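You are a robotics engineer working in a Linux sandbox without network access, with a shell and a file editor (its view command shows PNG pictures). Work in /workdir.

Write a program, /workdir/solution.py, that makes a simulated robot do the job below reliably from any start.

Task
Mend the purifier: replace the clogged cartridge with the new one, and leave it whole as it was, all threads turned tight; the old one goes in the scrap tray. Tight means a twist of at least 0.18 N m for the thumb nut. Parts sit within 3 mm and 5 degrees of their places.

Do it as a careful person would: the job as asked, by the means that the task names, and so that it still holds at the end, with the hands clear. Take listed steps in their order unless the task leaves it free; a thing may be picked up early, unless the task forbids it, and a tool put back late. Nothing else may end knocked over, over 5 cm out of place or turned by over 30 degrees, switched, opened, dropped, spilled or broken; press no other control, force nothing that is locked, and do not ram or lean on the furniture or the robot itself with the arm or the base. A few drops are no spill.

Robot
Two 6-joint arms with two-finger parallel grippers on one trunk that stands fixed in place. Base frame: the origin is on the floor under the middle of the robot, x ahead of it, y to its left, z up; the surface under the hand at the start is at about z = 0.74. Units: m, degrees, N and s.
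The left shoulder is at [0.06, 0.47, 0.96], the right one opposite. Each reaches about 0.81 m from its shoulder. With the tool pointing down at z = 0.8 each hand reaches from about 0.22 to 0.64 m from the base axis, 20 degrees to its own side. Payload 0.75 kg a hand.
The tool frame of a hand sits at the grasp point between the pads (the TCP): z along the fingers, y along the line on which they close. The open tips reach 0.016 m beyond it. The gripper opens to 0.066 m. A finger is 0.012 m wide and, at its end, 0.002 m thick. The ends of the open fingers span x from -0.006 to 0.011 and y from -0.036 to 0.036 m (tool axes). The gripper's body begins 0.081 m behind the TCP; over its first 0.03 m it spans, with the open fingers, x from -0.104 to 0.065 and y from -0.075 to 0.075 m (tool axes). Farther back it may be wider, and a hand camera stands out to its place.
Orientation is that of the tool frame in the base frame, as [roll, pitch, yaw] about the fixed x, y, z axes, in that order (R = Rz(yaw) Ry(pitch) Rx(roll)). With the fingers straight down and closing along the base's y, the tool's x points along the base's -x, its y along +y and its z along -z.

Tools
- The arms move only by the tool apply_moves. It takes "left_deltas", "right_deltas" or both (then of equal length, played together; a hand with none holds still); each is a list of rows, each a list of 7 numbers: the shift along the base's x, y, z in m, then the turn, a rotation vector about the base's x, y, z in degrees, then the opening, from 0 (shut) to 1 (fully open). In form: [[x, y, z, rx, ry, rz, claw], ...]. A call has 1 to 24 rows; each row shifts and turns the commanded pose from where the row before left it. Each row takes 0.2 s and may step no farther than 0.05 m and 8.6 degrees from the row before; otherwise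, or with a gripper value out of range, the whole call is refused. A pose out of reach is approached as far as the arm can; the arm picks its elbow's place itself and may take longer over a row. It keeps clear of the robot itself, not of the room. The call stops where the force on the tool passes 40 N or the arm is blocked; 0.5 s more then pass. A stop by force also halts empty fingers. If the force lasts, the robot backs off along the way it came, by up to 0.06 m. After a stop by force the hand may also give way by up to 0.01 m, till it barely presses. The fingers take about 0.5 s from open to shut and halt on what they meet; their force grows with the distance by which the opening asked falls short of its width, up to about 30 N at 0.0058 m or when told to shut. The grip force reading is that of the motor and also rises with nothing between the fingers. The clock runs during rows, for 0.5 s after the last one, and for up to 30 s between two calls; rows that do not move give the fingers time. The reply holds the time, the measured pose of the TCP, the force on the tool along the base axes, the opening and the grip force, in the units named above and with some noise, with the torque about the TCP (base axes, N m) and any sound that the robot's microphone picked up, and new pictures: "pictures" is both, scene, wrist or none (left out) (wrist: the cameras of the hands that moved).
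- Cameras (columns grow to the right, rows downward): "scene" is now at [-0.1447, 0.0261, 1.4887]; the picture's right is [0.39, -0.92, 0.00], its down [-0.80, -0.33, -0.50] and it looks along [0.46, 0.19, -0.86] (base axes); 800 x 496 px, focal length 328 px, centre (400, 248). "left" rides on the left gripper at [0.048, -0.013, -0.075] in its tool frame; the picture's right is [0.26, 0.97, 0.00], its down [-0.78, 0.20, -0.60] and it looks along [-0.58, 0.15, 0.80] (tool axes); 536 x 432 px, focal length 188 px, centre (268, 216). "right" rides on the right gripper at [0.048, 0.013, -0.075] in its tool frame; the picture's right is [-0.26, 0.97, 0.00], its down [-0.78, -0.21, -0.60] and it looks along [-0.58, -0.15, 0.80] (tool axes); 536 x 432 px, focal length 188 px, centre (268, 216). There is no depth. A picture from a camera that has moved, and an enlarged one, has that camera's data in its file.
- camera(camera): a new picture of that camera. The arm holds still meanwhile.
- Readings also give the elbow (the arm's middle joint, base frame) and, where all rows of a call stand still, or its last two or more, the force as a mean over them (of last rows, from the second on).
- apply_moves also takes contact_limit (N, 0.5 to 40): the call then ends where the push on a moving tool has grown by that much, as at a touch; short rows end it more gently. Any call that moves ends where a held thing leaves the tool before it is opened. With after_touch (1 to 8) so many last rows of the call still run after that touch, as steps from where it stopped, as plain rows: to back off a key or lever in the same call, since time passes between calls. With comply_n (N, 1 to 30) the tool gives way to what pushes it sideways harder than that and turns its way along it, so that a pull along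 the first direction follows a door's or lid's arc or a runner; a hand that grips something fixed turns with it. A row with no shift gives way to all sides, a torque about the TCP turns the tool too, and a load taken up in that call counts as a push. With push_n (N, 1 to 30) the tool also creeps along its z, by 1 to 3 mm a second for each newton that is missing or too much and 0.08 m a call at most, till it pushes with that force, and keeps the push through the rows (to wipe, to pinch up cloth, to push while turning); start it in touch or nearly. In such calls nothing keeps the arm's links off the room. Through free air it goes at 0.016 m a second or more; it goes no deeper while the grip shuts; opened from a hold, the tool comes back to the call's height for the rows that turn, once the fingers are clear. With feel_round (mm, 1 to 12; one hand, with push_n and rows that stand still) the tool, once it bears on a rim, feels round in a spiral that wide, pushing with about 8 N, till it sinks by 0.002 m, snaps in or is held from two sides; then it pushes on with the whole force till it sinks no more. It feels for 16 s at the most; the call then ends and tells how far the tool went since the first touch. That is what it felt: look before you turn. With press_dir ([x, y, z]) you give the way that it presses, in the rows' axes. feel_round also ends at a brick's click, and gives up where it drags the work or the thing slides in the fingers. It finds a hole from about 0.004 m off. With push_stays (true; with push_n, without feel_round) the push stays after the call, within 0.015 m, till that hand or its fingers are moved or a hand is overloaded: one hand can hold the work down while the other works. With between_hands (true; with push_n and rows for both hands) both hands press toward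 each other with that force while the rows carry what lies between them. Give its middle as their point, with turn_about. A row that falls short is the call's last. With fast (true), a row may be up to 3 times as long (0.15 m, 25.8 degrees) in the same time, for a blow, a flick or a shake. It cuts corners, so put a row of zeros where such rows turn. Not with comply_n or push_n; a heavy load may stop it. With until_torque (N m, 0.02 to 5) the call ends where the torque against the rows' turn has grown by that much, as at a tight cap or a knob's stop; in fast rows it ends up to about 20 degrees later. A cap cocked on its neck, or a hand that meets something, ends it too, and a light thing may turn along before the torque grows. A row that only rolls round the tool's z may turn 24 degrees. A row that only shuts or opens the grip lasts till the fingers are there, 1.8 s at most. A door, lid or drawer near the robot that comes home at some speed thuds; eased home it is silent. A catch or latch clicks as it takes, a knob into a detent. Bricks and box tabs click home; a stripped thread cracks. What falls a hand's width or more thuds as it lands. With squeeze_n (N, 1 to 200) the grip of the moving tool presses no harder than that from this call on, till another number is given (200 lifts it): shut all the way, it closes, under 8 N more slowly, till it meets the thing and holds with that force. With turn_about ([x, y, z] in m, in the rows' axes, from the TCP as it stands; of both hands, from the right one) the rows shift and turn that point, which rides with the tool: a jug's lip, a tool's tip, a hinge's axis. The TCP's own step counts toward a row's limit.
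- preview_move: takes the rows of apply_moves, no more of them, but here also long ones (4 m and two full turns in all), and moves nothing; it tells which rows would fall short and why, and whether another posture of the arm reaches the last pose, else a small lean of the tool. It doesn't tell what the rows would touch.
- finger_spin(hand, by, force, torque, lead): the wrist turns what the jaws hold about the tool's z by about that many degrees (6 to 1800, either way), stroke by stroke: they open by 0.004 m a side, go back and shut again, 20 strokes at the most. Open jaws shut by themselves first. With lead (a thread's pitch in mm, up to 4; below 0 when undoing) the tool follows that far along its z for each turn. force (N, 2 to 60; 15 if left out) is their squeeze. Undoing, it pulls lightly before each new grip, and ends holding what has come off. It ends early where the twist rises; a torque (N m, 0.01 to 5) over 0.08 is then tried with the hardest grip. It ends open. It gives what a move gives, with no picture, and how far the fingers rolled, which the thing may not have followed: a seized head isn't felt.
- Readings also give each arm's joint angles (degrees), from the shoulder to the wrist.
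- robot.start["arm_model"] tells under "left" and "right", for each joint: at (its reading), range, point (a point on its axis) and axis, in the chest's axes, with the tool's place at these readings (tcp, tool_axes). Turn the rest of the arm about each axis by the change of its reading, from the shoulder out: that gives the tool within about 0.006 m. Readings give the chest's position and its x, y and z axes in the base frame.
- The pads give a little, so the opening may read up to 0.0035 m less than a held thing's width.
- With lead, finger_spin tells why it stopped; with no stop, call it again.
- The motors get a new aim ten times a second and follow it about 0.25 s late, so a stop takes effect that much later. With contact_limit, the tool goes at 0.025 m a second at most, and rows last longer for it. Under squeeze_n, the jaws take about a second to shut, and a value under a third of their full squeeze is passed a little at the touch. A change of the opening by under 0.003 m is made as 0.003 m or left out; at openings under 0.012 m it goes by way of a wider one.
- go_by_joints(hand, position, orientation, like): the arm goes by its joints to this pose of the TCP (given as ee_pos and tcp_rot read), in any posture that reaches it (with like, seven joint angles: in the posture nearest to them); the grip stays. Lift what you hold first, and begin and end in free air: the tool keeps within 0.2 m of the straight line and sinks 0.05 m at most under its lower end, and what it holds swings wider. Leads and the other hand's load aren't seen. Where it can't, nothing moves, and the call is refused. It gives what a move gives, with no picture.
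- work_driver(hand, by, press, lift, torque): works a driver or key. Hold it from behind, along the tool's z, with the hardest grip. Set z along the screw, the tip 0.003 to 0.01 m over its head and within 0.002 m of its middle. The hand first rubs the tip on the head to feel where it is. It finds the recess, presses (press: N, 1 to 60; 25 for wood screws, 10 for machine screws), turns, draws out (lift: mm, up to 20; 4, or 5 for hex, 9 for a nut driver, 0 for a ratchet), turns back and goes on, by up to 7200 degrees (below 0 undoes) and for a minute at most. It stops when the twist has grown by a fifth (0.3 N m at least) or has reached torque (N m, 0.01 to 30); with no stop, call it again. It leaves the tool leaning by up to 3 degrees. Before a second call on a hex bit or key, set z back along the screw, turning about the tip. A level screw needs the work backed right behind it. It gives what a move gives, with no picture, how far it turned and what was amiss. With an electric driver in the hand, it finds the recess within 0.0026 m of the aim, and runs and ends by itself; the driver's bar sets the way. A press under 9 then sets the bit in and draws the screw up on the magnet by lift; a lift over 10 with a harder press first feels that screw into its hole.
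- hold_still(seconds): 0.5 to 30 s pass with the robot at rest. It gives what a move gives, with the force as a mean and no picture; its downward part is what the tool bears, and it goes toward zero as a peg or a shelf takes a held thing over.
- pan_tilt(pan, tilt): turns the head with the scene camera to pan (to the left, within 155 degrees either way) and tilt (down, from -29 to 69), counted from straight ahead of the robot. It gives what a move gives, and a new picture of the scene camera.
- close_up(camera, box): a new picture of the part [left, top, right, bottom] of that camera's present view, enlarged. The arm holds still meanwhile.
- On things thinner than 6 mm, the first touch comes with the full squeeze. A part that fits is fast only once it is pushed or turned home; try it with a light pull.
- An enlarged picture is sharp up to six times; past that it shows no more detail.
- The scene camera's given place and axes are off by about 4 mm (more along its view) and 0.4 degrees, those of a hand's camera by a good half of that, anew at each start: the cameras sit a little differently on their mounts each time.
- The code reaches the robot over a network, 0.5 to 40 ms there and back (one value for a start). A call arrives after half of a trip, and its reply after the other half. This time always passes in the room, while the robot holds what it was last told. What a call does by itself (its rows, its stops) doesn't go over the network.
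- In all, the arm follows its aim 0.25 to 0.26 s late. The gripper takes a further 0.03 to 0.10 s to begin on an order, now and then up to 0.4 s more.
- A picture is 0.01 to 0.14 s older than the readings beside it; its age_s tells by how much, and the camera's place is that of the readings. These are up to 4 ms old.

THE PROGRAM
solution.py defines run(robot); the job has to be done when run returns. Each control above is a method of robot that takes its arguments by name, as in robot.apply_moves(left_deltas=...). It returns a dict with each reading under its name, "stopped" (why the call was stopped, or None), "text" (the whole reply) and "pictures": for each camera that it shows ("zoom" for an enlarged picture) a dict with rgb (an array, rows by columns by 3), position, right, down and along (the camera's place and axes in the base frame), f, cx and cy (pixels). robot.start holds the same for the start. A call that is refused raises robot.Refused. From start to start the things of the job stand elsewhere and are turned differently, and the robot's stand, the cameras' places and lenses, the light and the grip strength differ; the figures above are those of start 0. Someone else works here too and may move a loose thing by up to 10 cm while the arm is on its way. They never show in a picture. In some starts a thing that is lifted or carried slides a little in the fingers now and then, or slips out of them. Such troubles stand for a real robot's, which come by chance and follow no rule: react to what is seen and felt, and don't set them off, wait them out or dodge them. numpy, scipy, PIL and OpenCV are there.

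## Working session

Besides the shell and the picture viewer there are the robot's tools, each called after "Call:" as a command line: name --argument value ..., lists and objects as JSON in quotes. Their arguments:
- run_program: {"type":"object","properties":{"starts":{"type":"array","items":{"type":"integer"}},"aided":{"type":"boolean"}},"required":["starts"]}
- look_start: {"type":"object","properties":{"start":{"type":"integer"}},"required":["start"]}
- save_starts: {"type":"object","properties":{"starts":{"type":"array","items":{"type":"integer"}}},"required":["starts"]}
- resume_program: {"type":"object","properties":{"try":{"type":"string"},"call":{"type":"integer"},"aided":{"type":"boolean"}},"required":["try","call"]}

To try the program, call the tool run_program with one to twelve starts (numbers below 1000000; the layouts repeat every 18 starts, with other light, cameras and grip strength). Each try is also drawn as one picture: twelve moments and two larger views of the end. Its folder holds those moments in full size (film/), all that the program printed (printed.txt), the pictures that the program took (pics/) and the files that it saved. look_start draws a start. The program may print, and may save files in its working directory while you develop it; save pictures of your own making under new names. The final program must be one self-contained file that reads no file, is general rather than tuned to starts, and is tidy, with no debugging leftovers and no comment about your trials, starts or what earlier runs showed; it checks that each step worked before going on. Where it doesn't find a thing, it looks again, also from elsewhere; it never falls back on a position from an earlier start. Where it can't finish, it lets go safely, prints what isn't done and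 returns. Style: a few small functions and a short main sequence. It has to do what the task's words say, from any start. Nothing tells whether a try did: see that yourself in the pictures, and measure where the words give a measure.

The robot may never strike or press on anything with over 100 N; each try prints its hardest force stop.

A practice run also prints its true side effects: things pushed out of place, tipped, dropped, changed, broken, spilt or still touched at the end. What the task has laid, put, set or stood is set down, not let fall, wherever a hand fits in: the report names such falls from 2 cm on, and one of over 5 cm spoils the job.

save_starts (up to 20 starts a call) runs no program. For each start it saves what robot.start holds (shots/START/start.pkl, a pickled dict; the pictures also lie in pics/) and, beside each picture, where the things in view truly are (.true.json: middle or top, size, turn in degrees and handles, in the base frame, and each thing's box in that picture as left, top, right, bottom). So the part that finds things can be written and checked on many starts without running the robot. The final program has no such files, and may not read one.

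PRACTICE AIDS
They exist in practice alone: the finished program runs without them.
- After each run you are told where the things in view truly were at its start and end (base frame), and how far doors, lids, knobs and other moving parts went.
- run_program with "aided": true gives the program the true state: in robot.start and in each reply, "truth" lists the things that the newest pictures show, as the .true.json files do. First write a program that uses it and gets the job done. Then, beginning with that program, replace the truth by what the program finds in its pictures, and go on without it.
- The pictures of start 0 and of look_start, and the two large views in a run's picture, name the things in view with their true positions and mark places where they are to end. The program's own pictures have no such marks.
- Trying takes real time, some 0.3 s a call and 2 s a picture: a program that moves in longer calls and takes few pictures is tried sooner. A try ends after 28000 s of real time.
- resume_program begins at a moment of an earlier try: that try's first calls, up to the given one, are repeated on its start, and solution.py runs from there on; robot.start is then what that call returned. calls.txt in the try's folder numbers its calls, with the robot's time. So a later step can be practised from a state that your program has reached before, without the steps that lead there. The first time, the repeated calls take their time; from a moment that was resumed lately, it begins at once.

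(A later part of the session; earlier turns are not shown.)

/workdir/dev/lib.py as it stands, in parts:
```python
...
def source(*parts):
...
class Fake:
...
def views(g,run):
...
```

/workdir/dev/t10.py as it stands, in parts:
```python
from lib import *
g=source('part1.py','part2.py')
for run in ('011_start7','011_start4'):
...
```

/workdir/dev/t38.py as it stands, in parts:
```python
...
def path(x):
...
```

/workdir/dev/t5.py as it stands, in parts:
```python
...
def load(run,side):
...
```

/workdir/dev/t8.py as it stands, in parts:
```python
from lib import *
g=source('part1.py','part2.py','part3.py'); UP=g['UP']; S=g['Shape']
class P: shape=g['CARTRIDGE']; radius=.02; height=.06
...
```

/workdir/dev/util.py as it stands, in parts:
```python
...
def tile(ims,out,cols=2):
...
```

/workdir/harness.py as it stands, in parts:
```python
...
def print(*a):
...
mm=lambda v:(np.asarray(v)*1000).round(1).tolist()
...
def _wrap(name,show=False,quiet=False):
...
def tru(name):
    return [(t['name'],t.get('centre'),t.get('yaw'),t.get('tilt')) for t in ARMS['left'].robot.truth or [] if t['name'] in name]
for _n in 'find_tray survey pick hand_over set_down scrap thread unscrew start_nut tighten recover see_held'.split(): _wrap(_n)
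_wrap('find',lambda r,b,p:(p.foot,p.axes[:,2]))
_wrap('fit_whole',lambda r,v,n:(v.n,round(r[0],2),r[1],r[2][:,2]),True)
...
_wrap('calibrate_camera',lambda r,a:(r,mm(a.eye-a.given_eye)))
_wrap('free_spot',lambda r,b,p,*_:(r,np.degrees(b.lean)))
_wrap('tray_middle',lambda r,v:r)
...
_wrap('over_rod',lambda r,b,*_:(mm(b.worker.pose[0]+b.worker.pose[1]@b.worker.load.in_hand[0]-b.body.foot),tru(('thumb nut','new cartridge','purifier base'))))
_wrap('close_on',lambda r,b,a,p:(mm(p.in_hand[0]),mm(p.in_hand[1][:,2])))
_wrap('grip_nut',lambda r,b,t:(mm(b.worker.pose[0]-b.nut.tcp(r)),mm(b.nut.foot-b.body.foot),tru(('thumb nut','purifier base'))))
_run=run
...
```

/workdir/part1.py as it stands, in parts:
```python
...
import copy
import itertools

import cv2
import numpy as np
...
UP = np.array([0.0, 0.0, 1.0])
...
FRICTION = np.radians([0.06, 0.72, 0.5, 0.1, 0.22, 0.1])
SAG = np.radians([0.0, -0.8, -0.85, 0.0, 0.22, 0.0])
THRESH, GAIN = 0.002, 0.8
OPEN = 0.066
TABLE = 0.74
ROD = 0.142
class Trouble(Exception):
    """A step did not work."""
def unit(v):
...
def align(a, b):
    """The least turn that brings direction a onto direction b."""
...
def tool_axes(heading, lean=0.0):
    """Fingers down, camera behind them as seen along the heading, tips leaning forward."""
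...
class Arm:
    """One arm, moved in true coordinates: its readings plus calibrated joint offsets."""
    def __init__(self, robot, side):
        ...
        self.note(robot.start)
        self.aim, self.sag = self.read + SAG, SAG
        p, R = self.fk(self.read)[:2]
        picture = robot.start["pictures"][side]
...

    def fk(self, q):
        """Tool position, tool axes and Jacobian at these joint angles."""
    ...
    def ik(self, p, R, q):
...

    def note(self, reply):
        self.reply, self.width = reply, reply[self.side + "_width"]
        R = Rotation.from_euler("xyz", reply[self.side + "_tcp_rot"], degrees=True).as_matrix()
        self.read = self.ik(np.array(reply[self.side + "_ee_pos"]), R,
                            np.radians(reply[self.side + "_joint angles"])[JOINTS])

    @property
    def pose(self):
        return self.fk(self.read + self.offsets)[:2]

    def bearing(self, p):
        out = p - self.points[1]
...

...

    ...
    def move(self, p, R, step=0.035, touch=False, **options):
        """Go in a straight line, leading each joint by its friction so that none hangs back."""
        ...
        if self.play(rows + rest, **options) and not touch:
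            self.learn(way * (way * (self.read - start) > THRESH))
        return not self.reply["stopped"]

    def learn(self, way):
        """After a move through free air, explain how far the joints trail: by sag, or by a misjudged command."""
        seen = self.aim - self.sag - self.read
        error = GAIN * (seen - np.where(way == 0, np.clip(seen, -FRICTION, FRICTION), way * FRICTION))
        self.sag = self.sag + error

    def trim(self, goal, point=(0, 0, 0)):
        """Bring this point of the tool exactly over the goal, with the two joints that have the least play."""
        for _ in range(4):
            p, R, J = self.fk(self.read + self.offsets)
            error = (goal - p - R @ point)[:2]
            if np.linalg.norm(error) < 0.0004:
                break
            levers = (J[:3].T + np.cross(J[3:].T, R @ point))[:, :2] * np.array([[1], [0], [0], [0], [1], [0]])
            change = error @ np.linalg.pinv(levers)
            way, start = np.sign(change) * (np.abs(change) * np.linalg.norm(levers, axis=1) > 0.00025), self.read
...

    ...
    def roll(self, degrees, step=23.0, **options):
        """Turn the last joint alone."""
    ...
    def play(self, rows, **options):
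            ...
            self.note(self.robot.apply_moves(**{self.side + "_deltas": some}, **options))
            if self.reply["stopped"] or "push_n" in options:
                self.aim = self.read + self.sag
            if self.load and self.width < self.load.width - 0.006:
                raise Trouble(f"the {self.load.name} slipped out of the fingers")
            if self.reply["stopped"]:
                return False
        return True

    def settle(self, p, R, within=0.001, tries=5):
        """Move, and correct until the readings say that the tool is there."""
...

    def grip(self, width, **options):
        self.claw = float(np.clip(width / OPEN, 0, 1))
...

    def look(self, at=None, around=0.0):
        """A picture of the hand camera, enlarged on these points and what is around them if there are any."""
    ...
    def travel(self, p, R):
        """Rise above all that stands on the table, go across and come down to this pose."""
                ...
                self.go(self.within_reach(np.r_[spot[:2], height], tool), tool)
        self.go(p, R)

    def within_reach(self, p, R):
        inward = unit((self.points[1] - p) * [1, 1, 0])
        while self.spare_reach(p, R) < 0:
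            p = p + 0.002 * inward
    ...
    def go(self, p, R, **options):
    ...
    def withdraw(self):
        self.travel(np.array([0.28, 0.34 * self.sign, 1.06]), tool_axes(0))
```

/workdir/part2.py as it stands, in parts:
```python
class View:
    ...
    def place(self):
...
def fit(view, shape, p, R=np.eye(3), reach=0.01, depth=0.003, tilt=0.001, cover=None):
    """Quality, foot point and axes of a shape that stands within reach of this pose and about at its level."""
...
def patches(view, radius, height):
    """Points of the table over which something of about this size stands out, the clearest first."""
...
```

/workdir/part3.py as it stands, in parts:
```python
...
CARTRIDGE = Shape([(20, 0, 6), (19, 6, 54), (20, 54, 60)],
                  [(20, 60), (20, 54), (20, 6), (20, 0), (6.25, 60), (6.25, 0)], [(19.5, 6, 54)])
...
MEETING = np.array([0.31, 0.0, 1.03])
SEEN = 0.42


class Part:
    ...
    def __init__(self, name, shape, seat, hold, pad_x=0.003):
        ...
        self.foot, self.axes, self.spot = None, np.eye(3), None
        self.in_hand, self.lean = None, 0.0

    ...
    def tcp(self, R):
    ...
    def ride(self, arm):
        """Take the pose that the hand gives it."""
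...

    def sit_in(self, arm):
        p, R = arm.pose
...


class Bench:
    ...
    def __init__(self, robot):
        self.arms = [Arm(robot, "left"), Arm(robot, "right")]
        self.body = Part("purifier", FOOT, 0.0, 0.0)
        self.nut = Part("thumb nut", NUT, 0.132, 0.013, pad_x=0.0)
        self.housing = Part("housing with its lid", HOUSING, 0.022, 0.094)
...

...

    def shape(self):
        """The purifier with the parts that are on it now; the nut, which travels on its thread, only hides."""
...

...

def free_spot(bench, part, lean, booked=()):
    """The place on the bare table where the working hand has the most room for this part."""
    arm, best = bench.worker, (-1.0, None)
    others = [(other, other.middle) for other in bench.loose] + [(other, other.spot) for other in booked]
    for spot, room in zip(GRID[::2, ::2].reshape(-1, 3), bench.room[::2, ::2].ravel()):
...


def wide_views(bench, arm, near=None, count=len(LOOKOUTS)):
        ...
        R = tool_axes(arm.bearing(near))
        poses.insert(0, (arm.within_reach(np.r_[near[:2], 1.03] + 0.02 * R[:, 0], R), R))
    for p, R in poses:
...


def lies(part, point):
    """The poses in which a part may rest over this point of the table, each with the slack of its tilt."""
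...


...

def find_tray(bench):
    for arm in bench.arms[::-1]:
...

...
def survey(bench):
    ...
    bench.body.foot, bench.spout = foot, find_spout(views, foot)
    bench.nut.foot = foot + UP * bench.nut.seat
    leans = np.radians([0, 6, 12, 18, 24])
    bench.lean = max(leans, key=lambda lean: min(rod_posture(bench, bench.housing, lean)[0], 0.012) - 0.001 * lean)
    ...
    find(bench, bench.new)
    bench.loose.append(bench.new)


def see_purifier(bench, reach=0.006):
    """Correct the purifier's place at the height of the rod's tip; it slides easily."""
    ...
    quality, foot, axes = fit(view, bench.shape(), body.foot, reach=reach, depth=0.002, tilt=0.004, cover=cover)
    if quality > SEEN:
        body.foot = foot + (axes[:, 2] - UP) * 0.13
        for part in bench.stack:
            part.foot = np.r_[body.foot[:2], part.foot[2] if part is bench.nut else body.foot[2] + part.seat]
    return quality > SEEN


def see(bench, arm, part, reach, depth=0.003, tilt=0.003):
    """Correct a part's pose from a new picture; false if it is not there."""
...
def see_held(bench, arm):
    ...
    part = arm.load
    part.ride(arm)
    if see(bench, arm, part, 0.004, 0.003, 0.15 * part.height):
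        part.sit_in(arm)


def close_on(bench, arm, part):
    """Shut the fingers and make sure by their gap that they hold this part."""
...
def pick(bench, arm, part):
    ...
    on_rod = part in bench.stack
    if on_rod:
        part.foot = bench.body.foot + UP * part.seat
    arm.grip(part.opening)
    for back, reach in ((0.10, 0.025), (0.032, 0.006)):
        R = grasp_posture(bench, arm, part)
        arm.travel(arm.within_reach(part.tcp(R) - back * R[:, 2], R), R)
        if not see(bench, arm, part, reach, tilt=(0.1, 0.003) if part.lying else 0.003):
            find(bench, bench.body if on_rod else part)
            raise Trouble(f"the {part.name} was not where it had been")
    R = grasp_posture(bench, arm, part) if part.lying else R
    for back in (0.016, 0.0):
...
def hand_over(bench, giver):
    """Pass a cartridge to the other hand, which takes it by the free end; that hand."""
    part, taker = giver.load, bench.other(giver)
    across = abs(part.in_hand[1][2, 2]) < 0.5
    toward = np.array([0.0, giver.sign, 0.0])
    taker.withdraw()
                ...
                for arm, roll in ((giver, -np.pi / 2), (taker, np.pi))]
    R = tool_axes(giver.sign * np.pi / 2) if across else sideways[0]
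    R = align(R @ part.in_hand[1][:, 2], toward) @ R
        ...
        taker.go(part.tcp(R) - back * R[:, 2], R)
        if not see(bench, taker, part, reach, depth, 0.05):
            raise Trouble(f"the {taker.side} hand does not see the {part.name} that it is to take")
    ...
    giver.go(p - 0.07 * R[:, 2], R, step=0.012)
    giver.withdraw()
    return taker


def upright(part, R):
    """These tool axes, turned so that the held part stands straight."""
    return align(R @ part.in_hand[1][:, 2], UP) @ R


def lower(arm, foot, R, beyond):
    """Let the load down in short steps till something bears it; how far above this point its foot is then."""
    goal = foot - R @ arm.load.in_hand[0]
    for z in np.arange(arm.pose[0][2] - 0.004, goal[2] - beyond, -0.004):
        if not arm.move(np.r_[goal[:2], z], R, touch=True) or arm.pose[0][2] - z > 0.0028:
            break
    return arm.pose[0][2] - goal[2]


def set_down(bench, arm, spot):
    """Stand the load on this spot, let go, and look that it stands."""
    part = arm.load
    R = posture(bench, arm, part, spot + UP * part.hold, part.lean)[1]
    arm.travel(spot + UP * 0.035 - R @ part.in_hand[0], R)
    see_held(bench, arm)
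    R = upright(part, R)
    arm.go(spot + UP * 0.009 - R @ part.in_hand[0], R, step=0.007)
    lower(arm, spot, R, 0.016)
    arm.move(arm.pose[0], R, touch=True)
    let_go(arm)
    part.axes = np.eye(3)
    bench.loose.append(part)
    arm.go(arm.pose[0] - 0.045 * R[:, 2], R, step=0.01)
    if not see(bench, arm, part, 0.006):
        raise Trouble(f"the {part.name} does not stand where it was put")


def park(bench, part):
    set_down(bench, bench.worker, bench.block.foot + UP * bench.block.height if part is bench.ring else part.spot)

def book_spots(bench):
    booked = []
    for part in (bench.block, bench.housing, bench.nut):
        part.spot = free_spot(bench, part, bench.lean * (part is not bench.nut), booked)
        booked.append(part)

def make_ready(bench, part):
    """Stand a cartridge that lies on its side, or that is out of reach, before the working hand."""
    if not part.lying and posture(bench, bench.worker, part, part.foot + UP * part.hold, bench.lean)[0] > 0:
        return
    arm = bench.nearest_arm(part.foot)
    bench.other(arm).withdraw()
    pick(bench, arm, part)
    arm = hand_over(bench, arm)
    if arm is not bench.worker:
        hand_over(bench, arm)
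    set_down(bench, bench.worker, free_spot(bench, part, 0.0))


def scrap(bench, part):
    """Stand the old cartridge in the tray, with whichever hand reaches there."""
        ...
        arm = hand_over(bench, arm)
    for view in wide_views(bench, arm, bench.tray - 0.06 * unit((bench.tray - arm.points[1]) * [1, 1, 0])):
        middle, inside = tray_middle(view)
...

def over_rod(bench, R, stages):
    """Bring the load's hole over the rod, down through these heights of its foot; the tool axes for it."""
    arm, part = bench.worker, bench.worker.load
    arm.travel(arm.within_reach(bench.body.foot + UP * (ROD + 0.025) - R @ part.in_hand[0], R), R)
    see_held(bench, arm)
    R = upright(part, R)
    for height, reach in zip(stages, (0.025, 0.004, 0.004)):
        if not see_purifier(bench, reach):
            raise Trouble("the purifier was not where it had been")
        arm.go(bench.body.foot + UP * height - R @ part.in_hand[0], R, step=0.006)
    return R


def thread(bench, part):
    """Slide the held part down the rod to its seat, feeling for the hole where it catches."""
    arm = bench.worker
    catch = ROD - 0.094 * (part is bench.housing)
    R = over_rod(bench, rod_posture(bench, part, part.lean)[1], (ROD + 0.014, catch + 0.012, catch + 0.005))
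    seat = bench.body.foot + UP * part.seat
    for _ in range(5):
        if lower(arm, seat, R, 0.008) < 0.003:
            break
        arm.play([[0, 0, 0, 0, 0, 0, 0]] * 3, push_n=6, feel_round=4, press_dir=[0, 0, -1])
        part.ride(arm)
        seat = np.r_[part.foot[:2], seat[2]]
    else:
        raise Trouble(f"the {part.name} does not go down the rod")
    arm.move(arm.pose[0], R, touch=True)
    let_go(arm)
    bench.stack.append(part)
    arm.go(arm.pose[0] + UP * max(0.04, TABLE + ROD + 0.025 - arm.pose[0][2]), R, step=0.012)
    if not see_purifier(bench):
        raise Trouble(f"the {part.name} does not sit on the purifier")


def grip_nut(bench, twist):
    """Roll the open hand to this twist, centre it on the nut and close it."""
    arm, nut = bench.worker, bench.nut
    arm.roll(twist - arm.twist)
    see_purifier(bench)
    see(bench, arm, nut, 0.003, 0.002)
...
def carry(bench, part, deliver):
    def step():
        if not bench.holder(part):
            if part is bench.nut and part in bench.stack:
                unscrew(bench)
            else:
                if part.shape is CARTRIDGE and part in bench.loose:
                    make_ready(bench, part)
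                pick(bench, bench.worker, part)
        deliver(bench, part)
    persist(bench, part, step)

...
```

```bash
cd /workdir && cp part1.py dev/part1_v2.py && cp part3.py dev/part3_v2.py && python - <<'E'
import re
def sub(path, old, new, n=1):
    s=open(path).read(); assert s.count(old)==n,(path,old[:60],s.count(old)); open(path,'w').write(s.replace(old,new))
def cut(path, start, end, new):
    s=open(path).read(); a=s.index(start); b=s.index(end,a) if end else len(s); open(path,'w').write(s[:a]+new+s[b:])
P='part1.py'
sub(P,"THRESH, GAIN = 0.002, 0.8\n","TOUCH = 6.0\n")
sub(P,"self.aim, self.sag = self.read + SAG, SAG\n        p, R = self.fk(self.read)","self.aim, self.sag, self.adrift = self.read + SAG, SAG, True\n        p, R = self.fk(self.read)")
sub(P,'''        self.reply, self.width = reply, reply[self.side + "_width"]
''','''        self.reply, self.width = reply, reply[self.side + "_width"]
        self.support, self.torque = reply[self.side + "_wrist_force"][2], reply[self.side + "_moment"][2]
''')
sub(P,"> THRESH))","> 0.002))")
cut(P,"    def learn(self, way):","    def trim(",'''    def learn(self, way):
        """After a move through free air, put down to sag whatever friction does not explain."""
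        seen = self.aim - self.sag - self.read
        if self.support < TOUCH:
            self.sag = self.sag + 0.8 * (seen - np.where(way == 0, np.clip(seen, -FRICTION, FRICTION), way * FRICTION))

    def anchor(self):
        """A stop leaves the motors' aim unknown: give them a new one where the arm stands."""
        p, R = self.fk(self.read + SAG)[:2]
        self.note(self.robot.go_by_joints(
            hand=self.side, position=p.tolist(), like=self.reply[self.side + "_joint angles"],
            orientation=Rotation.from_matrix(R).as_euler("xyz", degrees=True).tolist()))
        self.aim, self.sag, self.adrift = self.ik(p, R, self.read), SAG, False

''')
sub(P,"def trim(self, goal, point=(0, 0, 0)):","def trim(self, goal, point):")
sub(P,"for _ in range(4):\n            p, R, J","for _ in range(3):\n            p, R, J")
sub(P,"if np.linalg.norm(error) < 0.0004:","if np.linalg.norm(error) < 0.0006:")
sub(P,'''            if self.reply["stopped"] or "push_n" in options:
                self.aim = self.read + self.sag
            if self.load and self.width < self.load.width - 0.006:
''','''            if self.reply["stopped"]:
                self.aim, self.adrift = self.read + self.sag, True
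            if self.lost_load:
''')
cut(P,"    def settle(","    def grip(",'''    @property
    def lost_load(self):
        return self.load is not None and self.width < self.load.width - 0.006

''')
sub(P,"        self.go(p, R)\n\n    def within_reach","        self.go(p, R)\n        if self.adrift:\n            self.anchor()\n\n    def within_reach")

P='part3.py'
sub(P,'NUT, 0.132, 0.013, pad_x=0.0)','NUT, 0.132, 0.0115, pad_x=0.0)')
sub(P,"SEEN = 0.42\n",'''NUDGES = [np.zeros(3)] + [size * np.array([np.cos(a), np.sin(a), 0])
                          for size in (0.002, 0.0035) for a in np.radians([0, 120, 240, 180, 300, 60])]
SEEN = 0.42
STROKE = 158
LEAD = 0.00125 * 2 * STROKE / 360
''')
sub(P,"np.r_[near[:2], 1.03] + 0.02 * R[:, 0], R), R))","np.r_[near[:2], 1.05] + 0.02 * R[:, 0], R), R))")
cut(P,"def lies(part, point):","def find_tray",'''def lies(bench, part, point):
    """The poses in which a part may rest over this point of the table, each with the slack of its tilt."""
    yield point + UP * 0.004, np.eye(3), 0.003
    if part is bench.ring:
        yield point + UP * bench.block.height, np.eye(3), 0.003
    if part.shape is CARTRIDGE:
        for heading in np.radians(np.arange(0, 180, 30)):
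            axis = np.array([np.cos(heading), np.sin(heading), 0])
            yield point + UP * part.radius - axis * part.height / 2, np.c_[UP, np.cross(axis, UP), axis], (0.2, 0.003)


def find(bench, part):
    """Search the table for a part, with one hand's camera and then the other's."""
    first = bench.arms[0] if part.foot is None else bench.nearest_arm(part.foot)
    known = [other for other in [bench.body] + bench.loose if other is not part and other.foot is not None
             and {part, other} != {bench.ring, bench.block}]
    for arm in (first, bench.other(first)):
        bench.other(arm).withdraw()
        for view in wide_views(bench, arm, part.foot):
            points = [point for point in patches(view, part.radius, min(part.height / 2, 0.03))
                      if all(np.linalg.norm((point - other.middle)[:2]) > other.radius + 0.01 for other in known)]
            for point in points[:4]:
                close = arm.look(point + UP * 0.03, part.radius + 0.04)
                fits = [fit(close, part.shape, p, R, 0.025, 0.005, tilt) for p, R, tilt in lies(bench, part, point)]
                quality, foot, axes = max(fits, key=lambda found: found[0])
                if quality > 0.6:
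                    part.foot, part.axes = foot, axes
                    return bench.other(bench.worker).withdraw() if bench.worker else None
    raise Trouble(f"the {part.name} is nowhere to be seen")


''')
sub(P,"    bench.loose.append(bench.new)\n","    bench.loose = [bench.new]\n")
cut(P,"def see(bench, arm, part","def close_on",'''def see(arm, part, reach, depth=0.003, tilt=0.003):
    """Correct a part's pose from a new picture; false if it is not there."""
    view = arm.look([part.foot, part.foot + part.axes[:, 2] * part.height], part.radius + reach)
    quality, foot, axes = fit(view, part.shape, part.foot, part.axes, reach, depth, tilt)
    if quality > SEEN:
        part.foot, part.axes = foot, axes
    return quality > SEEN


def see_held(arm):
    """Measure how the load sits between the fingers; it may have slid."""
    part = arm.load
    part.ride(arm)
    if see(arm, part, 0.006, 0.004, 0.03 if part.height > 0.04 else 0.005):
        part.sit_in(arm)


''')
sub(P,'''def see_purifier(bench, reach=0.006):''','''def see_purifier(bench, reach=0.008):''')
sub(P,'''    if quality > SEEN:
        body.foot = foot + (axes[:, 2] - UP) * 0.13
        for part in bench.stack:
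            part.foot = np.r_[body.foot[:2], part.foot[2] if part is bench.nut else body.foot[2] + part.seat]
    return quality > SEEN
''','''    if quality < SEEN:
        raise Trouble("the purifier is not where it was")
    body.foot = foot + (axes[:, 2] - UP) * 0.13
    for part in bench.stack:
        part.foot = np.r_[body.foot[:2], part.foot[2] if part is bench.nut else body.foot[2] + part.seat]
''')
sub(P,'''        if not see(bench, arm, part, reach, tilt=(0.1, 0.003) if part.lying else 0.003):
            find(bench, bench.body if on_rod else part)
            raise Trouble(f"the {part.name} was not where it had been")
''','''        if on_rod:
            see_purifier(bench, reach)
        elif not see(arm, part, reach, tilt=(0.1, 0.003) if part.lying else 0.003):
            raise Trouble(f"the {part.name} is not where it was")
''')
sub(P,"see(bench, taker, part","see(taker, part")
cut(P,"def lower(arm, foot","def park(",'''def lower(arm, foot, R, beyond):
    """Let the load down in short steps till something bears it; how far above this point its foot is then."""
    goal = foot - R @ arm.load.in_hand[0]
    for z in np.arange(arm.pose[0][2] - 0.002, goal[2] - beyond, -0.0035):
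        if not arm.move(np.r_[goal[:2], z], R, touch=True) or arm.support > TOUCH:
            break
    return arm.pose[0][2] - goal[2]


def set_down(bench, arm, spot):
    """Stand the load on this spot, let go, and look that it stands."""
    part = arm.load
    R = posture(bench, arm, part, spot + UP * part.hold, part.lean)[1]
    arm.travel(spot + UP * 0.04 - R @ part.in_hand[0], R)
    see_held(arm)
    R = upright(part, R)
    arm.go(spot + UP * 0.011 - R @ part.in_hand[0], R, step=0.007)
    arm.trim(spot, part.in_hand[0])
    lower(arm, spot, R, 0.016)
    let_go(arm)
    part.axes = np.eye(3)
    bench.loose.append(part)
    arm.go(arm.pose[0] - 0.045 * R[:, 2], R, step=0.01)
    if not see(arm, part, 0.008):
        raise Trouble(f"the {part.name} does not stand where it was put")


''')
sub(P,'''    part.ride(arm)
    arm.grip(part.opening)
''','''    part.ride(arm)
    if arm.support > TOUCH:
        arm.move(*arm.pose, touch=True)
    arm.grip(part.opening)
''')
sub(P,"bench.tray - 0.06 * unit((bench.tray - arm.points[1]) * [1, 1, 0])):","bench.tray + 0.06 * unit((bench.tray - arm.points[1]) * [1, 1, 0])):")
cut(P,"def over_rod(",None,'''def over_rod(bench, R, stages):
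    """Bring the load's hole over the rod, down through these heights of its foot; the tool axes for it."""
    arm, part = bench.worker, bench.worker.load
    arm.travel(arm.within_reach(bench.body.foot + UP * (ROD + 0.025) - R @ part.in_hand[0], R), R)
    see_held(arm)
    R = upright(part, R)
    for height, reach in zip(stages, (0.025, 0.004, 0.004)):
        see_purifier(bench, reach)
        arm.go(bench.body.foot + UP * height - R @ part.in_hand[0], R, step=0.006)
    return R


def slide_on(bench, R, entry):
    """Lower the load to its seat; where it catches, lift it a little and try beside that place."""
    arm, part, gap = bench.worker, bench.worker.load, 1.0
    for nudge in NUDGES:
        seat = bench.body.foot + UP * part.seat + nudge
        if gap > entry - part.seat - 0.004:
            arm.trim(seat, part.in_hand[0] + part.in_hand[1][:, 2] * (ROD - entry))
        swing = align(UP, UP - nudge / part.height * (gap < 0.012))
        gap = lower(arm, seat, swing @ R, 0.012)
        if gap < (0.0055 if part is bench.housing else 0.015):
            return
        arm.move(arm.pose[0] + UP * 0.005, R, touch=True)
        see_held(arm)
        see_purifier(bench)
    raise Trouble(f"the {part.name} does not go down the rod")


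def thread(bench, part):
    """Put the held part back on the rod, and look that it sits at its place."""
    arm = bench.worker
    entry = ROD - 0.094 * (part is bench.housing)
    R = over_rod(bench, rod_posture(bench, part, part.lean)[1], (ROD + 0.014, entry + 0.012, entry + 0.006))
    slide_on(bench, R, entry)
    let_go(arm)
    bench.stack.append(part)
    arm.go(arm.pose[0] + UP * max(0.04, TABLE + ROD + 0.025 - arm.pose[0][2]), R, step=0.012)
    see_purifier(bench)
    part.axes = np.eye(3)
    if not see(arm, part, 0.004) or part.foot[2] > bench.body.foot[2] + part.seat + 0.005:
        raise Trouble(f"the {part.name} does not sit at its place")


def hover_over_nut(bench):
    arm, nut = bench.worker, bench.nut
    R = tool_axes(arm.bearing(nut.foot))
    arm.grip(nut.opening)
    arm.travel(arm.within_reach(nut.tcp(R) + UP * 0.05, R), R)
    see_purifier(bench, 0.025)
    arm.go(nut.tcp(R) + UP * 0.014, R, step=0.008)
    arm.go(nut.tcp(R), R, step=0.006)


def grip_nut(bench, twist):
    """Roll the open hand to this twist, centre it on the nut and close it; how high the nut is above its seat."""
    arm, nut = bench.worker, bench.nut
    if arm.adrift or np.linalg.norm(nut.tcp(arm.pose[1]) - arm.pose[0]) > 0.01:
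        hover_over_nut(bench)
    arm.roll(twist - arm.twist)
    see_purifier(bench)
    reckoned = nut.foot
    see(arm, nut, 0.004)
    nut.foot, nut.axes = np.r_[reckoned[:2], (reckoned[2] + nut.foot[2] - 0.001) / 2], np.eye(3)
    R = tool_axes(arm.bearing(nut.foot) + np.radians(twist))
    if np.linalg.norm(nut.tcp(R) - arm.pose[0]) > 0.002:
        arm.move(nut.tcp(R), R)
    arm.trim(nut.foot, nut.pad)
    shut_on(arm, nut)
    return nut.foot[2] - bench.body.foot[2] - nut.seat


def comes_away(arm):
    """Pull lightly on what the fingers hold: true if it follows, else the hand eases back."""
    p, R = arm.pose
    for rise in np.arange(0.002, 0.013, 0.002):
        arm.move(p + UP * rise, R, touch=True)
        if arm.support < -7.0:
            break
        if arm.pose[0][2] > p[2] + 0.0055:
            return True
    arm.move(p, R, touch=True)
    return False


def unscrew(bench):
    """Turn the nut off, stroke by stroke, till it follows a light pull."""
    arm, nut = bench.worker, bench.nut
    for _ in range(16):
        height = grip_nut(bench, -STROKE)
        nut.sit_in(arm)
        arm.roll(2 * STROKE)
        nut.foot = nut.foot + UP * LEAD
        if height > 0.0045 and comes_away(arm) and arm.width > nut.width - 0.006:
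            arm.load = nut
            return bench.stack.remove(nut)
        arm.grip(nut.opening)
    raise Trouble("the thumb nut does not come off")


def start_nut(bench, nut):
    """Set the held nut on the rod's tip and turn it till its thread holds against a light pull."""
    arm = bench.worker
    for nudge in NUDGES[:7]:
        R = over_rod(bench, tool_axes(arm.bearing(bench.body.foot) + np.radians(STROKE)), (ROD + 0.012, ROD + 0.005))
        arm.trim(bench.body.foot + nudge, nut.in_hand[0])
        lower(arm, bench.body.foot + UP * ROD + nudge, R, 0.012)
        arm.roll(-STROKE - arm.twist, step=12)
        if not comes_away(arm):
            let_go(arm)
            nut.foot, nut.axes = bench.body.foot + UP * (nut.seat + 0.007), np.eye(3)
            return bench.stack.append(nut)
    raise Trouble("the thumb nut does not take the thread")


def tighten(bench):
    """Run the nut down, slowly near its seat, and turn on till the wrist reads well over the twist asked."""
    arm, nut = bench.worker, bench.nut
    for _ in range(16):
        height = grip_nut(bench, STROKE)
        stopped = not arm.roll(-STROKE - arm.twist, step=3 if height < 0.0035 else 15, until_torque=0.2)
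        for _ in range(10):
            if arm.torque > TIGHT or not stopped and arm.torque < 0.12:
                break
            arm.roll(-1.5)
        tight = arm.torque > TIGHT
        nut.foot = nut.foot - UP * LEAD * (not stopped)
        arm.grip(nut.opening)
        if tight and height > 0.005:
            raise Trouble("the thumb nut jams above its seat")
        if tight:
            return
    raise Trouble("the thumb nut does not get tight")


def carry(bench, part, deliver):
    """Take a part from wherever it is now, unless a hand has it already, and deliver it."""
    if not bench.holder(part):
        if part is bench.nut and part in bench.stack:
            unscrew(bench)
        else:
            if part.shape is CARTRIDGE and part in bench.loose:
                make_ready(bench, part)
            pick(bench, bench.worker, part)
    deliver(bench, part)


def back_off(bench, arm):
    """After a mishap: note where a lost load must have gone, and get the hand clear."""
    if arm.lost_load:
        part = arm.load
        let_go(arm)
        on_rod = np.linalg.norm((part.foot - bench.body.foot)[:2]) < 0.008 and part.foot[2] < TABLE + ROD
        (bench.stack if on_rod else bench.loose).append(part)
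        part.foot, part.axes = np.r_[part.foot[:2], TABLE + part.seat * on_rod], np.eye(3)
    if not arm.load and arm.claw < 0.5:
        arm.grip(max(0.045, arm.width + 0.012))
    p, R = arm.pose
    if p[2] < 1.0 and R[2, 2] < -0.7:
        arm.move(p + UP * 0.05, R, step=0.012, touch=True)
    elif R[2, 2] > -0.7 and not arm.load:
        arm.move(p - 0.05 * R[:, 2], R, step=0.012, touch=True)


def persist(bench, part, step):
    """Run a step; after a mishap, look for its part again and start the step anew."""
    for attempt in range(5):
        try:
            if attempt:
                for arm in bench.arms:
                    back_off(bench, arm)
                if part in bench.loose:
                    find(bench, part)
                elif attempt > 1 and bench.worker:
                    find(bench, bench.body)
            return step()
        except (Trouble, bench.robot.Refused) as trouble:
            print("Mishap:", trouble)
    raise Trouble("the mishaps go on")


def clear_hands(bench):
    """Stand whatever a hand still holds on the table, and take both hands away."""
    for arm in bench.arms:
        try:
            if arm.load:
                back_off(bench, arm)
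            if arm.load:
                set_down(bench, arm, free_spot(bench, arm.load, arm.load.lean, arm=arm))
        except (Trouble, bench.robot.Refused) as trouble:
            print("Mishap:", trouble)
        try:
            back_off(bench, arm)
            arm.withdraw()
        except (Trouble, bench.robot.Refused) as trouble:
            print("Mishap:", trouble)


def steps(bench):
    """The job as a list of steps: what each is, the part that it concerns, and how it is done."""
    def moving(words, parts, deliver):
        return [(words.format(part.name), part, partial(carry, bench, part, deliver)) for part in parts]

    return [("look the table over", None, partial(survey, bench)),
            ("stand the new cartridge ready", bench.new, partial(make_ready, bench, bench.new)),
            ("find room for the parts", None, partial(book_spots, bench)),
            *moving("take the {} off", (bench.nut, bench.housing, bench.block, bench.ring), park),
            *moving("put the {} in the scrap tray", (bench.old,), scrap),
            *moving("put the {} on", (bench.new, bench.ring, bench.block, bench.housing), thread),
            *moving("start the {} on its thread", (bench.nut,), start_nut),
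            ("turn the thumb nut tight", bench.nut, partial(tighten, bench))]


def run(robot):
    bench = Bench(robot)
    todo = steps(bench)
    try:
        while todo:
            persist(bench, *todo[0][1:])
            todo.pop(0)
    except Trouble:
        print("Not done:", "; ".join(step[0] for step in todo))
    clear_hands(bench)
''')
sub(P,"STROKE = 158\n","STROKE = 158\nTIGHT = 0.3\n")
sub('part1.py',"import itertools\n","import itertools\nfrom functools import partial\n")
sub(P,'''        self.arms = [Arm(robot, "left")''','''        self.robot, self.arms = robot, [Arm(robot, "left")''')
cut(P,"def close_on(","    part.sit_in(arm)\n    part.in_hand[0][1]",'''def shut_on(arm, part):
    """Shut the fingers and make sure by their gap that they hold this part."""
    arm.grip(0)
    if not -0.0045 < arm.width - part.width < 0.002:
        raise Trouble(f"the fingers missed the {part.name}")


def take(bench, arm, part):
    shut_on(arm, part)
''')
s=open(P).read().replace("close_on(bench,","take(bench,"); open(P,'w').write(s)
sub(P,"def free_spot(bench, part, lean, booked=()):","def free_spot(bench, arm, part, lean, booked=()):")
sub(P,"where the working hand has the most room","where this hand has the most room")
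sub(P,"    arm, best = bench.worker, (-1.0, None)\n","    best = (-1.0, None)\n")
sub(P,"free_spot(bench, part, bench.lean *","free_spot(bench, bench.worker, part, bench.lean *")
sub(P,"free_spot(bench, part, 0.0)","free_spot(bench, bench.worker, part, 0.0)")
sub(P,"free_spot(bench, arm.load, arm.load.lean, arm=arm)","free_spot(bench, arm, arm.load, arm.load.lean)")
sub(P,"def book_spots(bench):\n","def book_spots(bench):\n    bench.other(bench.worker).withdraw()\n")
cut(P,"def make_ready(","def scrap(",'''def make_ready(bench, part):
    """Stand a cartridge that lies on its side, or that is out of reach, before the working hand."""
    if not bench.holder(part):
        if not part.lying and posture(bench, bench.worker, part, part.foot + UP * part.hold, bench.lean)[0] > 0:
            return
        arm = bench.nearest_arm(part.foot)
        bench.other(arm).withdraw()
        pick(bench, arm, part)
    while bench.holder(part) is not bench.worker or abs(part.in_hand[1][2, 2]) < 0.5:
        hand_over(bench, bench.holder(part))
    set_down(bench, bench.worker, free_spot(bench, bench.worker, part, 0.0))


''')
sub(P,'''    if not bench.holder(part):
        if part is bench.nut and part in bench.stack:
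            unscrew(bench)
        else:
            if part.shape is CARTRIDGE and part in bench.loose:
                make_ready(bench, part)
            pick(bench, bench.worker, part)
    deliver(bench, part)
''','''    if part is bench.nut and part in bench.stack:
        unscrew(bench)
    if part.shape is CARTRIDGE and part in bench.loose:
        make_ready(bench, part)
    if not bench.holder(part):
        pick(bench, bench.worker, part)
    deliver(bench, part)
''')
H='harness.py'
cut(H,"for _n in 'find_tray","_wrap('find',","for _n in 'find_tray survey pick hand_over set_down scrap thread unscrew start_nut tighten back_off hover_over_nut'.split(): _wrap(_n)\n_wrap('comes_away',lambda r,a:r)\n_wrap('see_held',lambda r,a:(mm(a.load.in_hand[0]),mm(a.load.in_hand[1][:,2])))\n")
sub(H,"_wrap('close_on',","_wrap('take',")
sub(H,"_wrap('free_spot',lambda r,b,p,*_:","_wrap('free_spot',lambda r,b,*_:")
sub(H,"(mm(b.worker.pose[0]-b.nut.tcp(r)),mm(b.nut.foot-b.body.foot),","(mm(b.worker.pose[0]-b.nut.tcp(b.worker.pose[1])),mm(r),")
E
cat part1.py part2.py part3.py harness.py > solution.py && python -m pyflakes solution.py 2>&1 | head; python -c "
import ast;ast.parse(open('solution.py').read())"; grep -n "fit@" runs/010_start2/out.txt | sed -n '/fit@30[0-9]/,/fit@31[3-9]/p' | cut -c1-150; sed -n 505,522p runs/010_start2/out.txt | cut -c1-100
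```

```text
python3.13: No module named pyflakes
504:      fit@304 q=0.77 moved=[-0.1, -0.4, 0.4] at=[300.8, -390.2, 2.6] axis=[-3.6, -7.2, 1000.0]
507:      fit@306 q=0.15 moved=[5.7, -1.0, 0.8] at=[306.5, -391.2, 3.4] axis=[-2.8, -7.8, 1000.0]
514:      fit@311 q=0.78 moved=[-10.6, -2.4, -0.7] at=[354.4, -377.4, 3.3] axis=[-4.2, -1.5, 1000.0]
515:      fit@311 q=0.31 moved=[4.6, -2.5, -1.0] at=[339.6, -377.5, 19.0] axis=[999.9, 13.3, 1.7]
516:      fit@311 q=0.39 moved=[1.3, 4.4, 7.9] at=[340.3, -385.6, 27.9] axis=[870.4, 492.3, 1.5]
517:      fit@311 q=0.44 moved=[2.1, 9.3, -8.1] at=[352.1, -391.7, 11.9] axis=[520.6, 853.8, -0.4]
518:      fit@311 q=0.44 moved=[-7.2, 8.9, -14.8] at=[357.8, -396.1, 5.2] axis=[21.4, 999.8, 0.1]
519:      fit@311 q=0.38 moved=[1.6, -11.5, -12.5] at=[381.6, -412.5, 7.5] axis=[-514.0, 857.8, -0.9]
520:      fit@311 q=0.30 moved=[5.5, -13.4, -2.3] at=[396.5, -403.4, 17.7] axis=[-871.5, 490.4, -0.1]
533:      fit@319 q=0.77 moved=[2.1, -0.6, -0.6] at=[356.5, -378.0, 2.7] axis=[-3.0, -6.6, 1000.0]
   #305 t=397.0 r p=[302.7, -391.1, 89.6] F=[0.6, 0.1, 1.9] Mz=0.09 j4=143.5 j7=-38.1 w=0.0559     
   #306 close_up 
      fit@306 q=0.15 moved=[5.7, -1.0, 0.8] at=[306.5, -391.2, 3.4] axis=[-2.8, -7.8, 1000.0]
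> find  new cartridge
   #307 t=398.3 l p=[276.6, 340.9, 319.7] F=[2.9, -1.9, 2.9] Mz=0.01 j4=111.1 j7=32.3 w=0.0658     
   #308 t=399.6 r p=[300.6, -391.4, 186.0] F=[0.1, 0.1, -2.0] Mz=-0.04 j4=135.6 j7=-34.8 w=0.0559   
   #309 t=401.5 r p=[277.8, -396.6, 291.9] F=[0.5, -0.6, -2.1] Mz=0.01 j4=120.1 j7=-0.2 w=0.0559    
   #310 camera 
   #311 close_up 
      fit@311 q=0.78 moved=[-10.6, -2.4, -0.7] at=[354.4, -377.4, 3.3] axis=[-4.2, -1.5, 1000.0]
      fit@311 q=0.31 moved=[4.6, -2.5, -1.0] at=[339.6, -377.5, 19.0] axis=[999.9, 13.3, 1.7]
      fit@311 q=0.39 moved=[1.3, 4.4, 7.9] at=[340.3, -385.6, 27.9] axis=[870.4, 492.3, 1.5]
      fit@311 q=0.44 moved=[2.1, 9.3, -8.1] at=[352.1, -391.7, 11.9] axis=[520.6, 853.8, -0.4]
      fit@311 q=0.44 moved=[-7.2, 8.9, -14.8] at=[357.8, -396.1, 5.2] axis=[21.4, 999.8, 0.1]
      fit@311 q=0.38 moved=[1.6, -11.5, -12.5] at=[381.6, -412.5, 7.5] axis=[-514.0, 857.8, -0.9]
      fit@311 q=0.30 moved=[5.5, -13.4, -2.3] at=[396.5, -403.4, 17.7] axis=[-871.5, 490.4, -0.1]
< find (array([ 0.3544, -0.3774,  0.7433]), array([-0.0042, -0.0015,  1.    ]))
!! Trying again: the new cartridge was not where it had been
```

```bash
cd /workdir && cat > dev/ed.py <<'E'
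def sub(path, old, new, n=1):
    s=open(path).read(); assert s.count(old)==n,(path,old[:60],s.count(old)); open(path,'w').write(s.replace(old,new))
def cut(path, start, end, new):
    s=open(path).read(); a=s.index(start); b=s.index(end,a) if end else len(s); open(path,'w').write(s[:a]+new+s[b:])
E
cat > dev/undefined.py <<'E'
import ast,builtins,sys
src=''.join(open('/workdir/part%d.py'%i).read() for i in (1,2,3)); T=ast.parse(src)
top=set(dir(builtins))
for n in T.body:
    if isinstance(n,(ast.FunctionDef,ast.ClassDef)): top.add(n.name)
    elif isinstance(n,(ast.Import,ast.ImportFrom)): top|={a.asname or a.name for a in n.names}
    else: top|={x.id for x in ast.walk(n) if isinstance(x,ast.Name) and isinstance(x.ctx,ast.Store)}
used=set()
for n in T.body:
    loc={x.id for x in ast.walk(n) if isinstance(x,ast.Name) and isinstance(x.ctx,ast.Store)}|{x.arg for x in ast.walk(n) if isinstance(x,ast.arg)}|{x.name for x in ast.walk(n) if isinstance(x,(ast.FunctionDef,ast.ExceptHandler))}
    for x in ast.walk(n):
        if isinstance(x,ast.Name) and isinstance(x.ctx,ast.Load):
            used.add(x.id)
            if x.id not in top|loc: print('undefined',x.id,x.lineno)
sig={n.name:n for n in T.body if isinstance(n,ast.FunctionDef)}
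for x in ast.walk(T):
    if isinstance(x,ast.Call) and isinstance(x.func,ast.Name) and x.func.id in sig and not any(isinstance(a,ast.Starred) for a in x.args):
        a=sig[x.func.id].args; k=len(x.args)+len(x.keywords)
        if not len(a.args)-len(a.defaults)<=k<=len(a.args): print('args',x.func.id,x.lineno)
print('unused',top-used-set(dir(builtins))-{'run'},'lines',src.count('\n'),'long',[i+1 for i,l in enumerate(src.split('\n')) if len(l)>125])
E
python - <<'E'
import sys; sys.path.insert(0,'dev')
from ed import *
P='part3.py'
sub(P,"self.in_hand, self.lean = None, 0.0","self.in_hand, self.lean, self.lift = None, 0.0, 0.0")
sub(P,'''    def sit_in(self, arm):''','''    @property
    def across(self):
        return abs(self.in_hand[1][2, 2]) < 0.5

    def sit_in(self, arm):''')
sub(P,'''    def shape(self):''','''    def place_stack(self):
        for part in self.stack:
            part.foot, part.axes = self.body.foot + UP * (part.seat + part.lift), np.eye(3)

    def shape(self):''')
sub(P,'''    for part in bench.stack:
        part.foot = np.r_[body.foot[:2], part.foot[2] if part is bench.nut else body.foot[2] + part.seat]
''','''    bench.place_stack()
''')
sub(P,"    bench.nut.foot = foot + UP * bench.nut.seat\n","")
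sub(P,'''    if on_rod:
        part.foot = bench.body.foot + UP * part.seat
    arm.grip(part.opening)
''','''    bench.place_stack()
    bench.other(arm).withdraw()
    arm.grip(part.opening)
''')
sub(P,"return bench.other(bench.worker).withdraw() if bench.worker else None","return")
sub(P,"def book_spots(bench):\n    bench.other(bench.worker).withdraw()\n","def book_spots(bench):\n")
sub(P,'''    across = abs(part.in_hand[1][2, 2]) < 0.5
''','')
sub(P,"if across else","if part.across else")
sub(P,'''by the free end; that hand."""''','''by the free end."""''')
sub(P,'''    giver.withdraw()
    return taker
''','''    giver.withdraw()


def pass_to(bench, arm, part):
    """Hand a cartridge over till this hand has it by one end."""
    while bench.holder(part) is not arm or part.across:
        hand_over(bench, bench.holder(part))
''')
cut(P,"def make_ready(","    for view in wide_views(bench, arm, bench.tray +",'''def make_ready(bench, part):
    """Stand a cartridge that lies on its side, or that is out of reach, before the working hand."""
    if not bench.holder(part):
        reach = posture(bench, bench.worker, part, part.foot + UP * part.hold, bench.lean)[0]
        if part in bench.stack or reach > 0 and not part.lying:
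            return
        pick(bench, bench.nearest_arm(part.foot), part)
    pass_to(bench, bench.worker, part)
    set_down(bench, bench.worker, free_spot(bench, bench.worker, part, 0.0))


def scrap(bench, part):
    """Stand the old cartridge in the tray, with whichever hand reaches there."""
    arm = bench.nearest_arm(bench.tray)
    pass_to(bench, arm, part)
''')
sub(P,'''    if part.shape is CARTRIDGE and part in bench.loose:
        make_ready(bench, part)
    if not bench.holder(part):
        pick(bench, bench.worker, part)
''','''    if part is bench.new:
        make_ready(bench, part)
    if not bench.holder(part):
        pick(bench, bench.nearest_arm(part.foot) if part is bench.old and part in bench.loose else bench.worker, part)
''')
sub(P,"    part.axes = np.eye(3)\n    if not see(arm, part, 0.004)","    if not see(arm, part, 0.004)")
sub(P,'''    R = tool_axes(arm.bearing(nut.foot))
    arm.grip(nut.opening)
''','''    R = tool_axes(arm.bearing(nut.foot))
    bench.other(arm).withdraw()
    arm.grip(nut.opening)
''')
sub(P,'''; how high the nut is above its seat."""
    arm, nut = bench.worker, bench.nut
''','''."""
    arm, nut = bench.worker, bench.nut
    bench.place_stack()
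''')
cut(P,"    reckoned = nut.foot\n","    R = tool_axes(arm.bearing(nut.foot) + np.radians(twist))",'''    if see(arm, nut, 0.004):
        nut.lift = (nut.lift + nut.foot[2] - 0.001 - bench.body.foot[2] - nut.seat) / 2
        bench.place_stack()
''')
sub(P,"    return nut.foot[2] - bench.body.foot[2] - nut.seat\n","")
sub(P,"height = grip_nut(","grip_nut(",2)
sub(P,"nut.foot = nut.foot + UP * LEAD\n        if height > 0.0045 and","nut.lift += LEAD\n        if nut.lift > 0.0055 and")
sub(P,"            nut.foot, nut.axes = bench.body.foot + UP * (nut.seat + 0.007), np.eye(3)\n","            nut.lift = 0.007\n")
sub(P,"step=3 if height < 0.0035","step=3 if nut.lift < 0.0035")
sub(P,"nut.foot = nut.foot - UP * LEAD * (not stopped)","nut.lift -= LEAD * (not stopped)")
sub(P,"tight and height > 0.005","tight and nut.lift > 0.005")
sub(P,"np.r_[part.foot[:2], TABLE + part.seat * on_rod]","np.r_[part.foot[:2], TABLE]")
sub('part1.py','''        self.travel(np.array([0.28, 0.34 * self.sign, 1.06]), tool_axes(0))''','''        rest = np.array([0.28, 0.34 * self.sign, 1.06])
        if self.adrift or np.linalg.norm(self.pose[0] - rest) > 0.03:
            self.travel(rest, tool_axes(0))''')
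sub('harness.py',"mm(r),tru(('thumb nut','purifier base'))","mm(b.nut.lift),tru(('thumb nut','purifier base'))")
E
python dev/undefined.py; cat part1.py part2.py part3.py harness.py > solution.py
cat > dev/t12.py <<'E'
# find() of parked parts in a logged wide view
from lib import *
g=source('part1.py','part2.py','part3.py'); run=sys.argv[1]
W,start=views(g,run); b=g['Bench'](Fake(start)); ims=[]
for n in map(int,sys.argv[2:]):
    v=W[n]; print(n,[(t['name'],t['centre']) for t in v.truth or [] if t['name'] in ('thumb nut','carbon block','housing','new cartridge') or 'ring' in t['name']])
    for part in (b.nut,b.housing,b.block,b.ring):
        print(' ',part.name,g['patches'](v,part.radius,min(part.height/2,.03))[:8,:2].round(3).tolist())
    ims.append(v.rgb)
tile(ims,'/workdir/pics/a.png',2)
E
cd dev; grep -n " camera" ../runs/010_start2/out.txt | tr '\n' ' '; grep -n " camera" ../runs/010_start7/out.txt | tr '\n' ' '; python t12.py 010_start2 310 287
```

```text
unused set() lines 1202 long [515]
13:   #7 camera  70:   #37 camera  72:   #39 camera  74:   #41 camera  78:   #44 camera  82:   #46 camera  89:   #50 camera  123:   #56 camera  469:   #283 camera  473:   #285 camera  477:   #287 camera  512:   #310 camera  13:   #7 camera  70:   #37 camera  72:   #39 camera  74:   #41 camera  78:   #44 camera  82:   #46 camera  89:   #50 camera  353:   #219 camera  357:   #221 camera  361:   #223 camera  310 [('centring ring', [0.377, -0.033, 0.766]), ('centring ring', [0.313, -0.504, 0.766]), ('carbon block', [0.311, -0.505, 0.751]), ('new cartridge', [0.35, -0.371, 0.77]), ('thumb nut', [0.379, -0.464, 0.747])]
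  thumb nut [[0.385, -0.47], [0.325, -0.52], [0.345, -0.38], [0.385, -0.375], [0.46, -0.28], [0.4, -0.3], [0.225, 0.03], [0.61, -0.42]]
  housing with its lid [[0.42, -0.28], [0.36, -0.375], [0.315, -0.255], [0.31, -0.505], [0.595, -0.4], [0.21, -0.01], [0.205, -0.6], [0.21, -0.5]]
  carbon block [[0.315, -0.515], [0.375, -0.375], [0.45, -0.28], [0.405, -0.29], [0.31, -0.265], [0.385, -0.47], [0.215, 0.015], [0.61, -0.415]]
  centring ring [[0.32, -0.515], [0.355, -0.38], [0.38, -0.375], [0.385, -0.47], [0.455, -0.28], [0.405, -0.295], [0.22, 0.03], [0.615, -0.415]]
287 [('centring ring', [0.377, -0.033, 0.766]), ('centring ring', [0.313, -0.504, 0.766]), ('carbon block', [0.311, -0.505, 0.751]), ('new cartridge', [0.295, -0.384, 0.77]), ('thumb nut', [0.379, -0.464, 0.747])]
  thumb nut [[0.39, -0.475], [0.32, -0.54], [0.315, -0.5], [0.225, -0.445], [0.51, 0.07], [0.3, -0.43], [0.22, -0.535], [0.57, -0.125]]
  housing with its lid [[0.57, -0.05], [0.215, -0.495], [0.315, -0.505], [0.31, -0.31], [0.305, -0.405], [0.4, -0.075], [0.46, -0.24], [0.38, -0.015]]
  carbon block [[0.32, -0.52], [0.305, -0.42], [0.22, -0.53], [0.22, -0.465], [0.57, -0.03], [0.575, -0.095], [0.385, -0.475], [0.325, -0.31]]
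  centring ring [[0.32, -0.535], [0.305, -0.425], [0.39, -0.48], [0.215, -0.53], [0.575, -0.11], [0.22, -0.465], [0.57, -0.025], [0.535, 0.06]]
```

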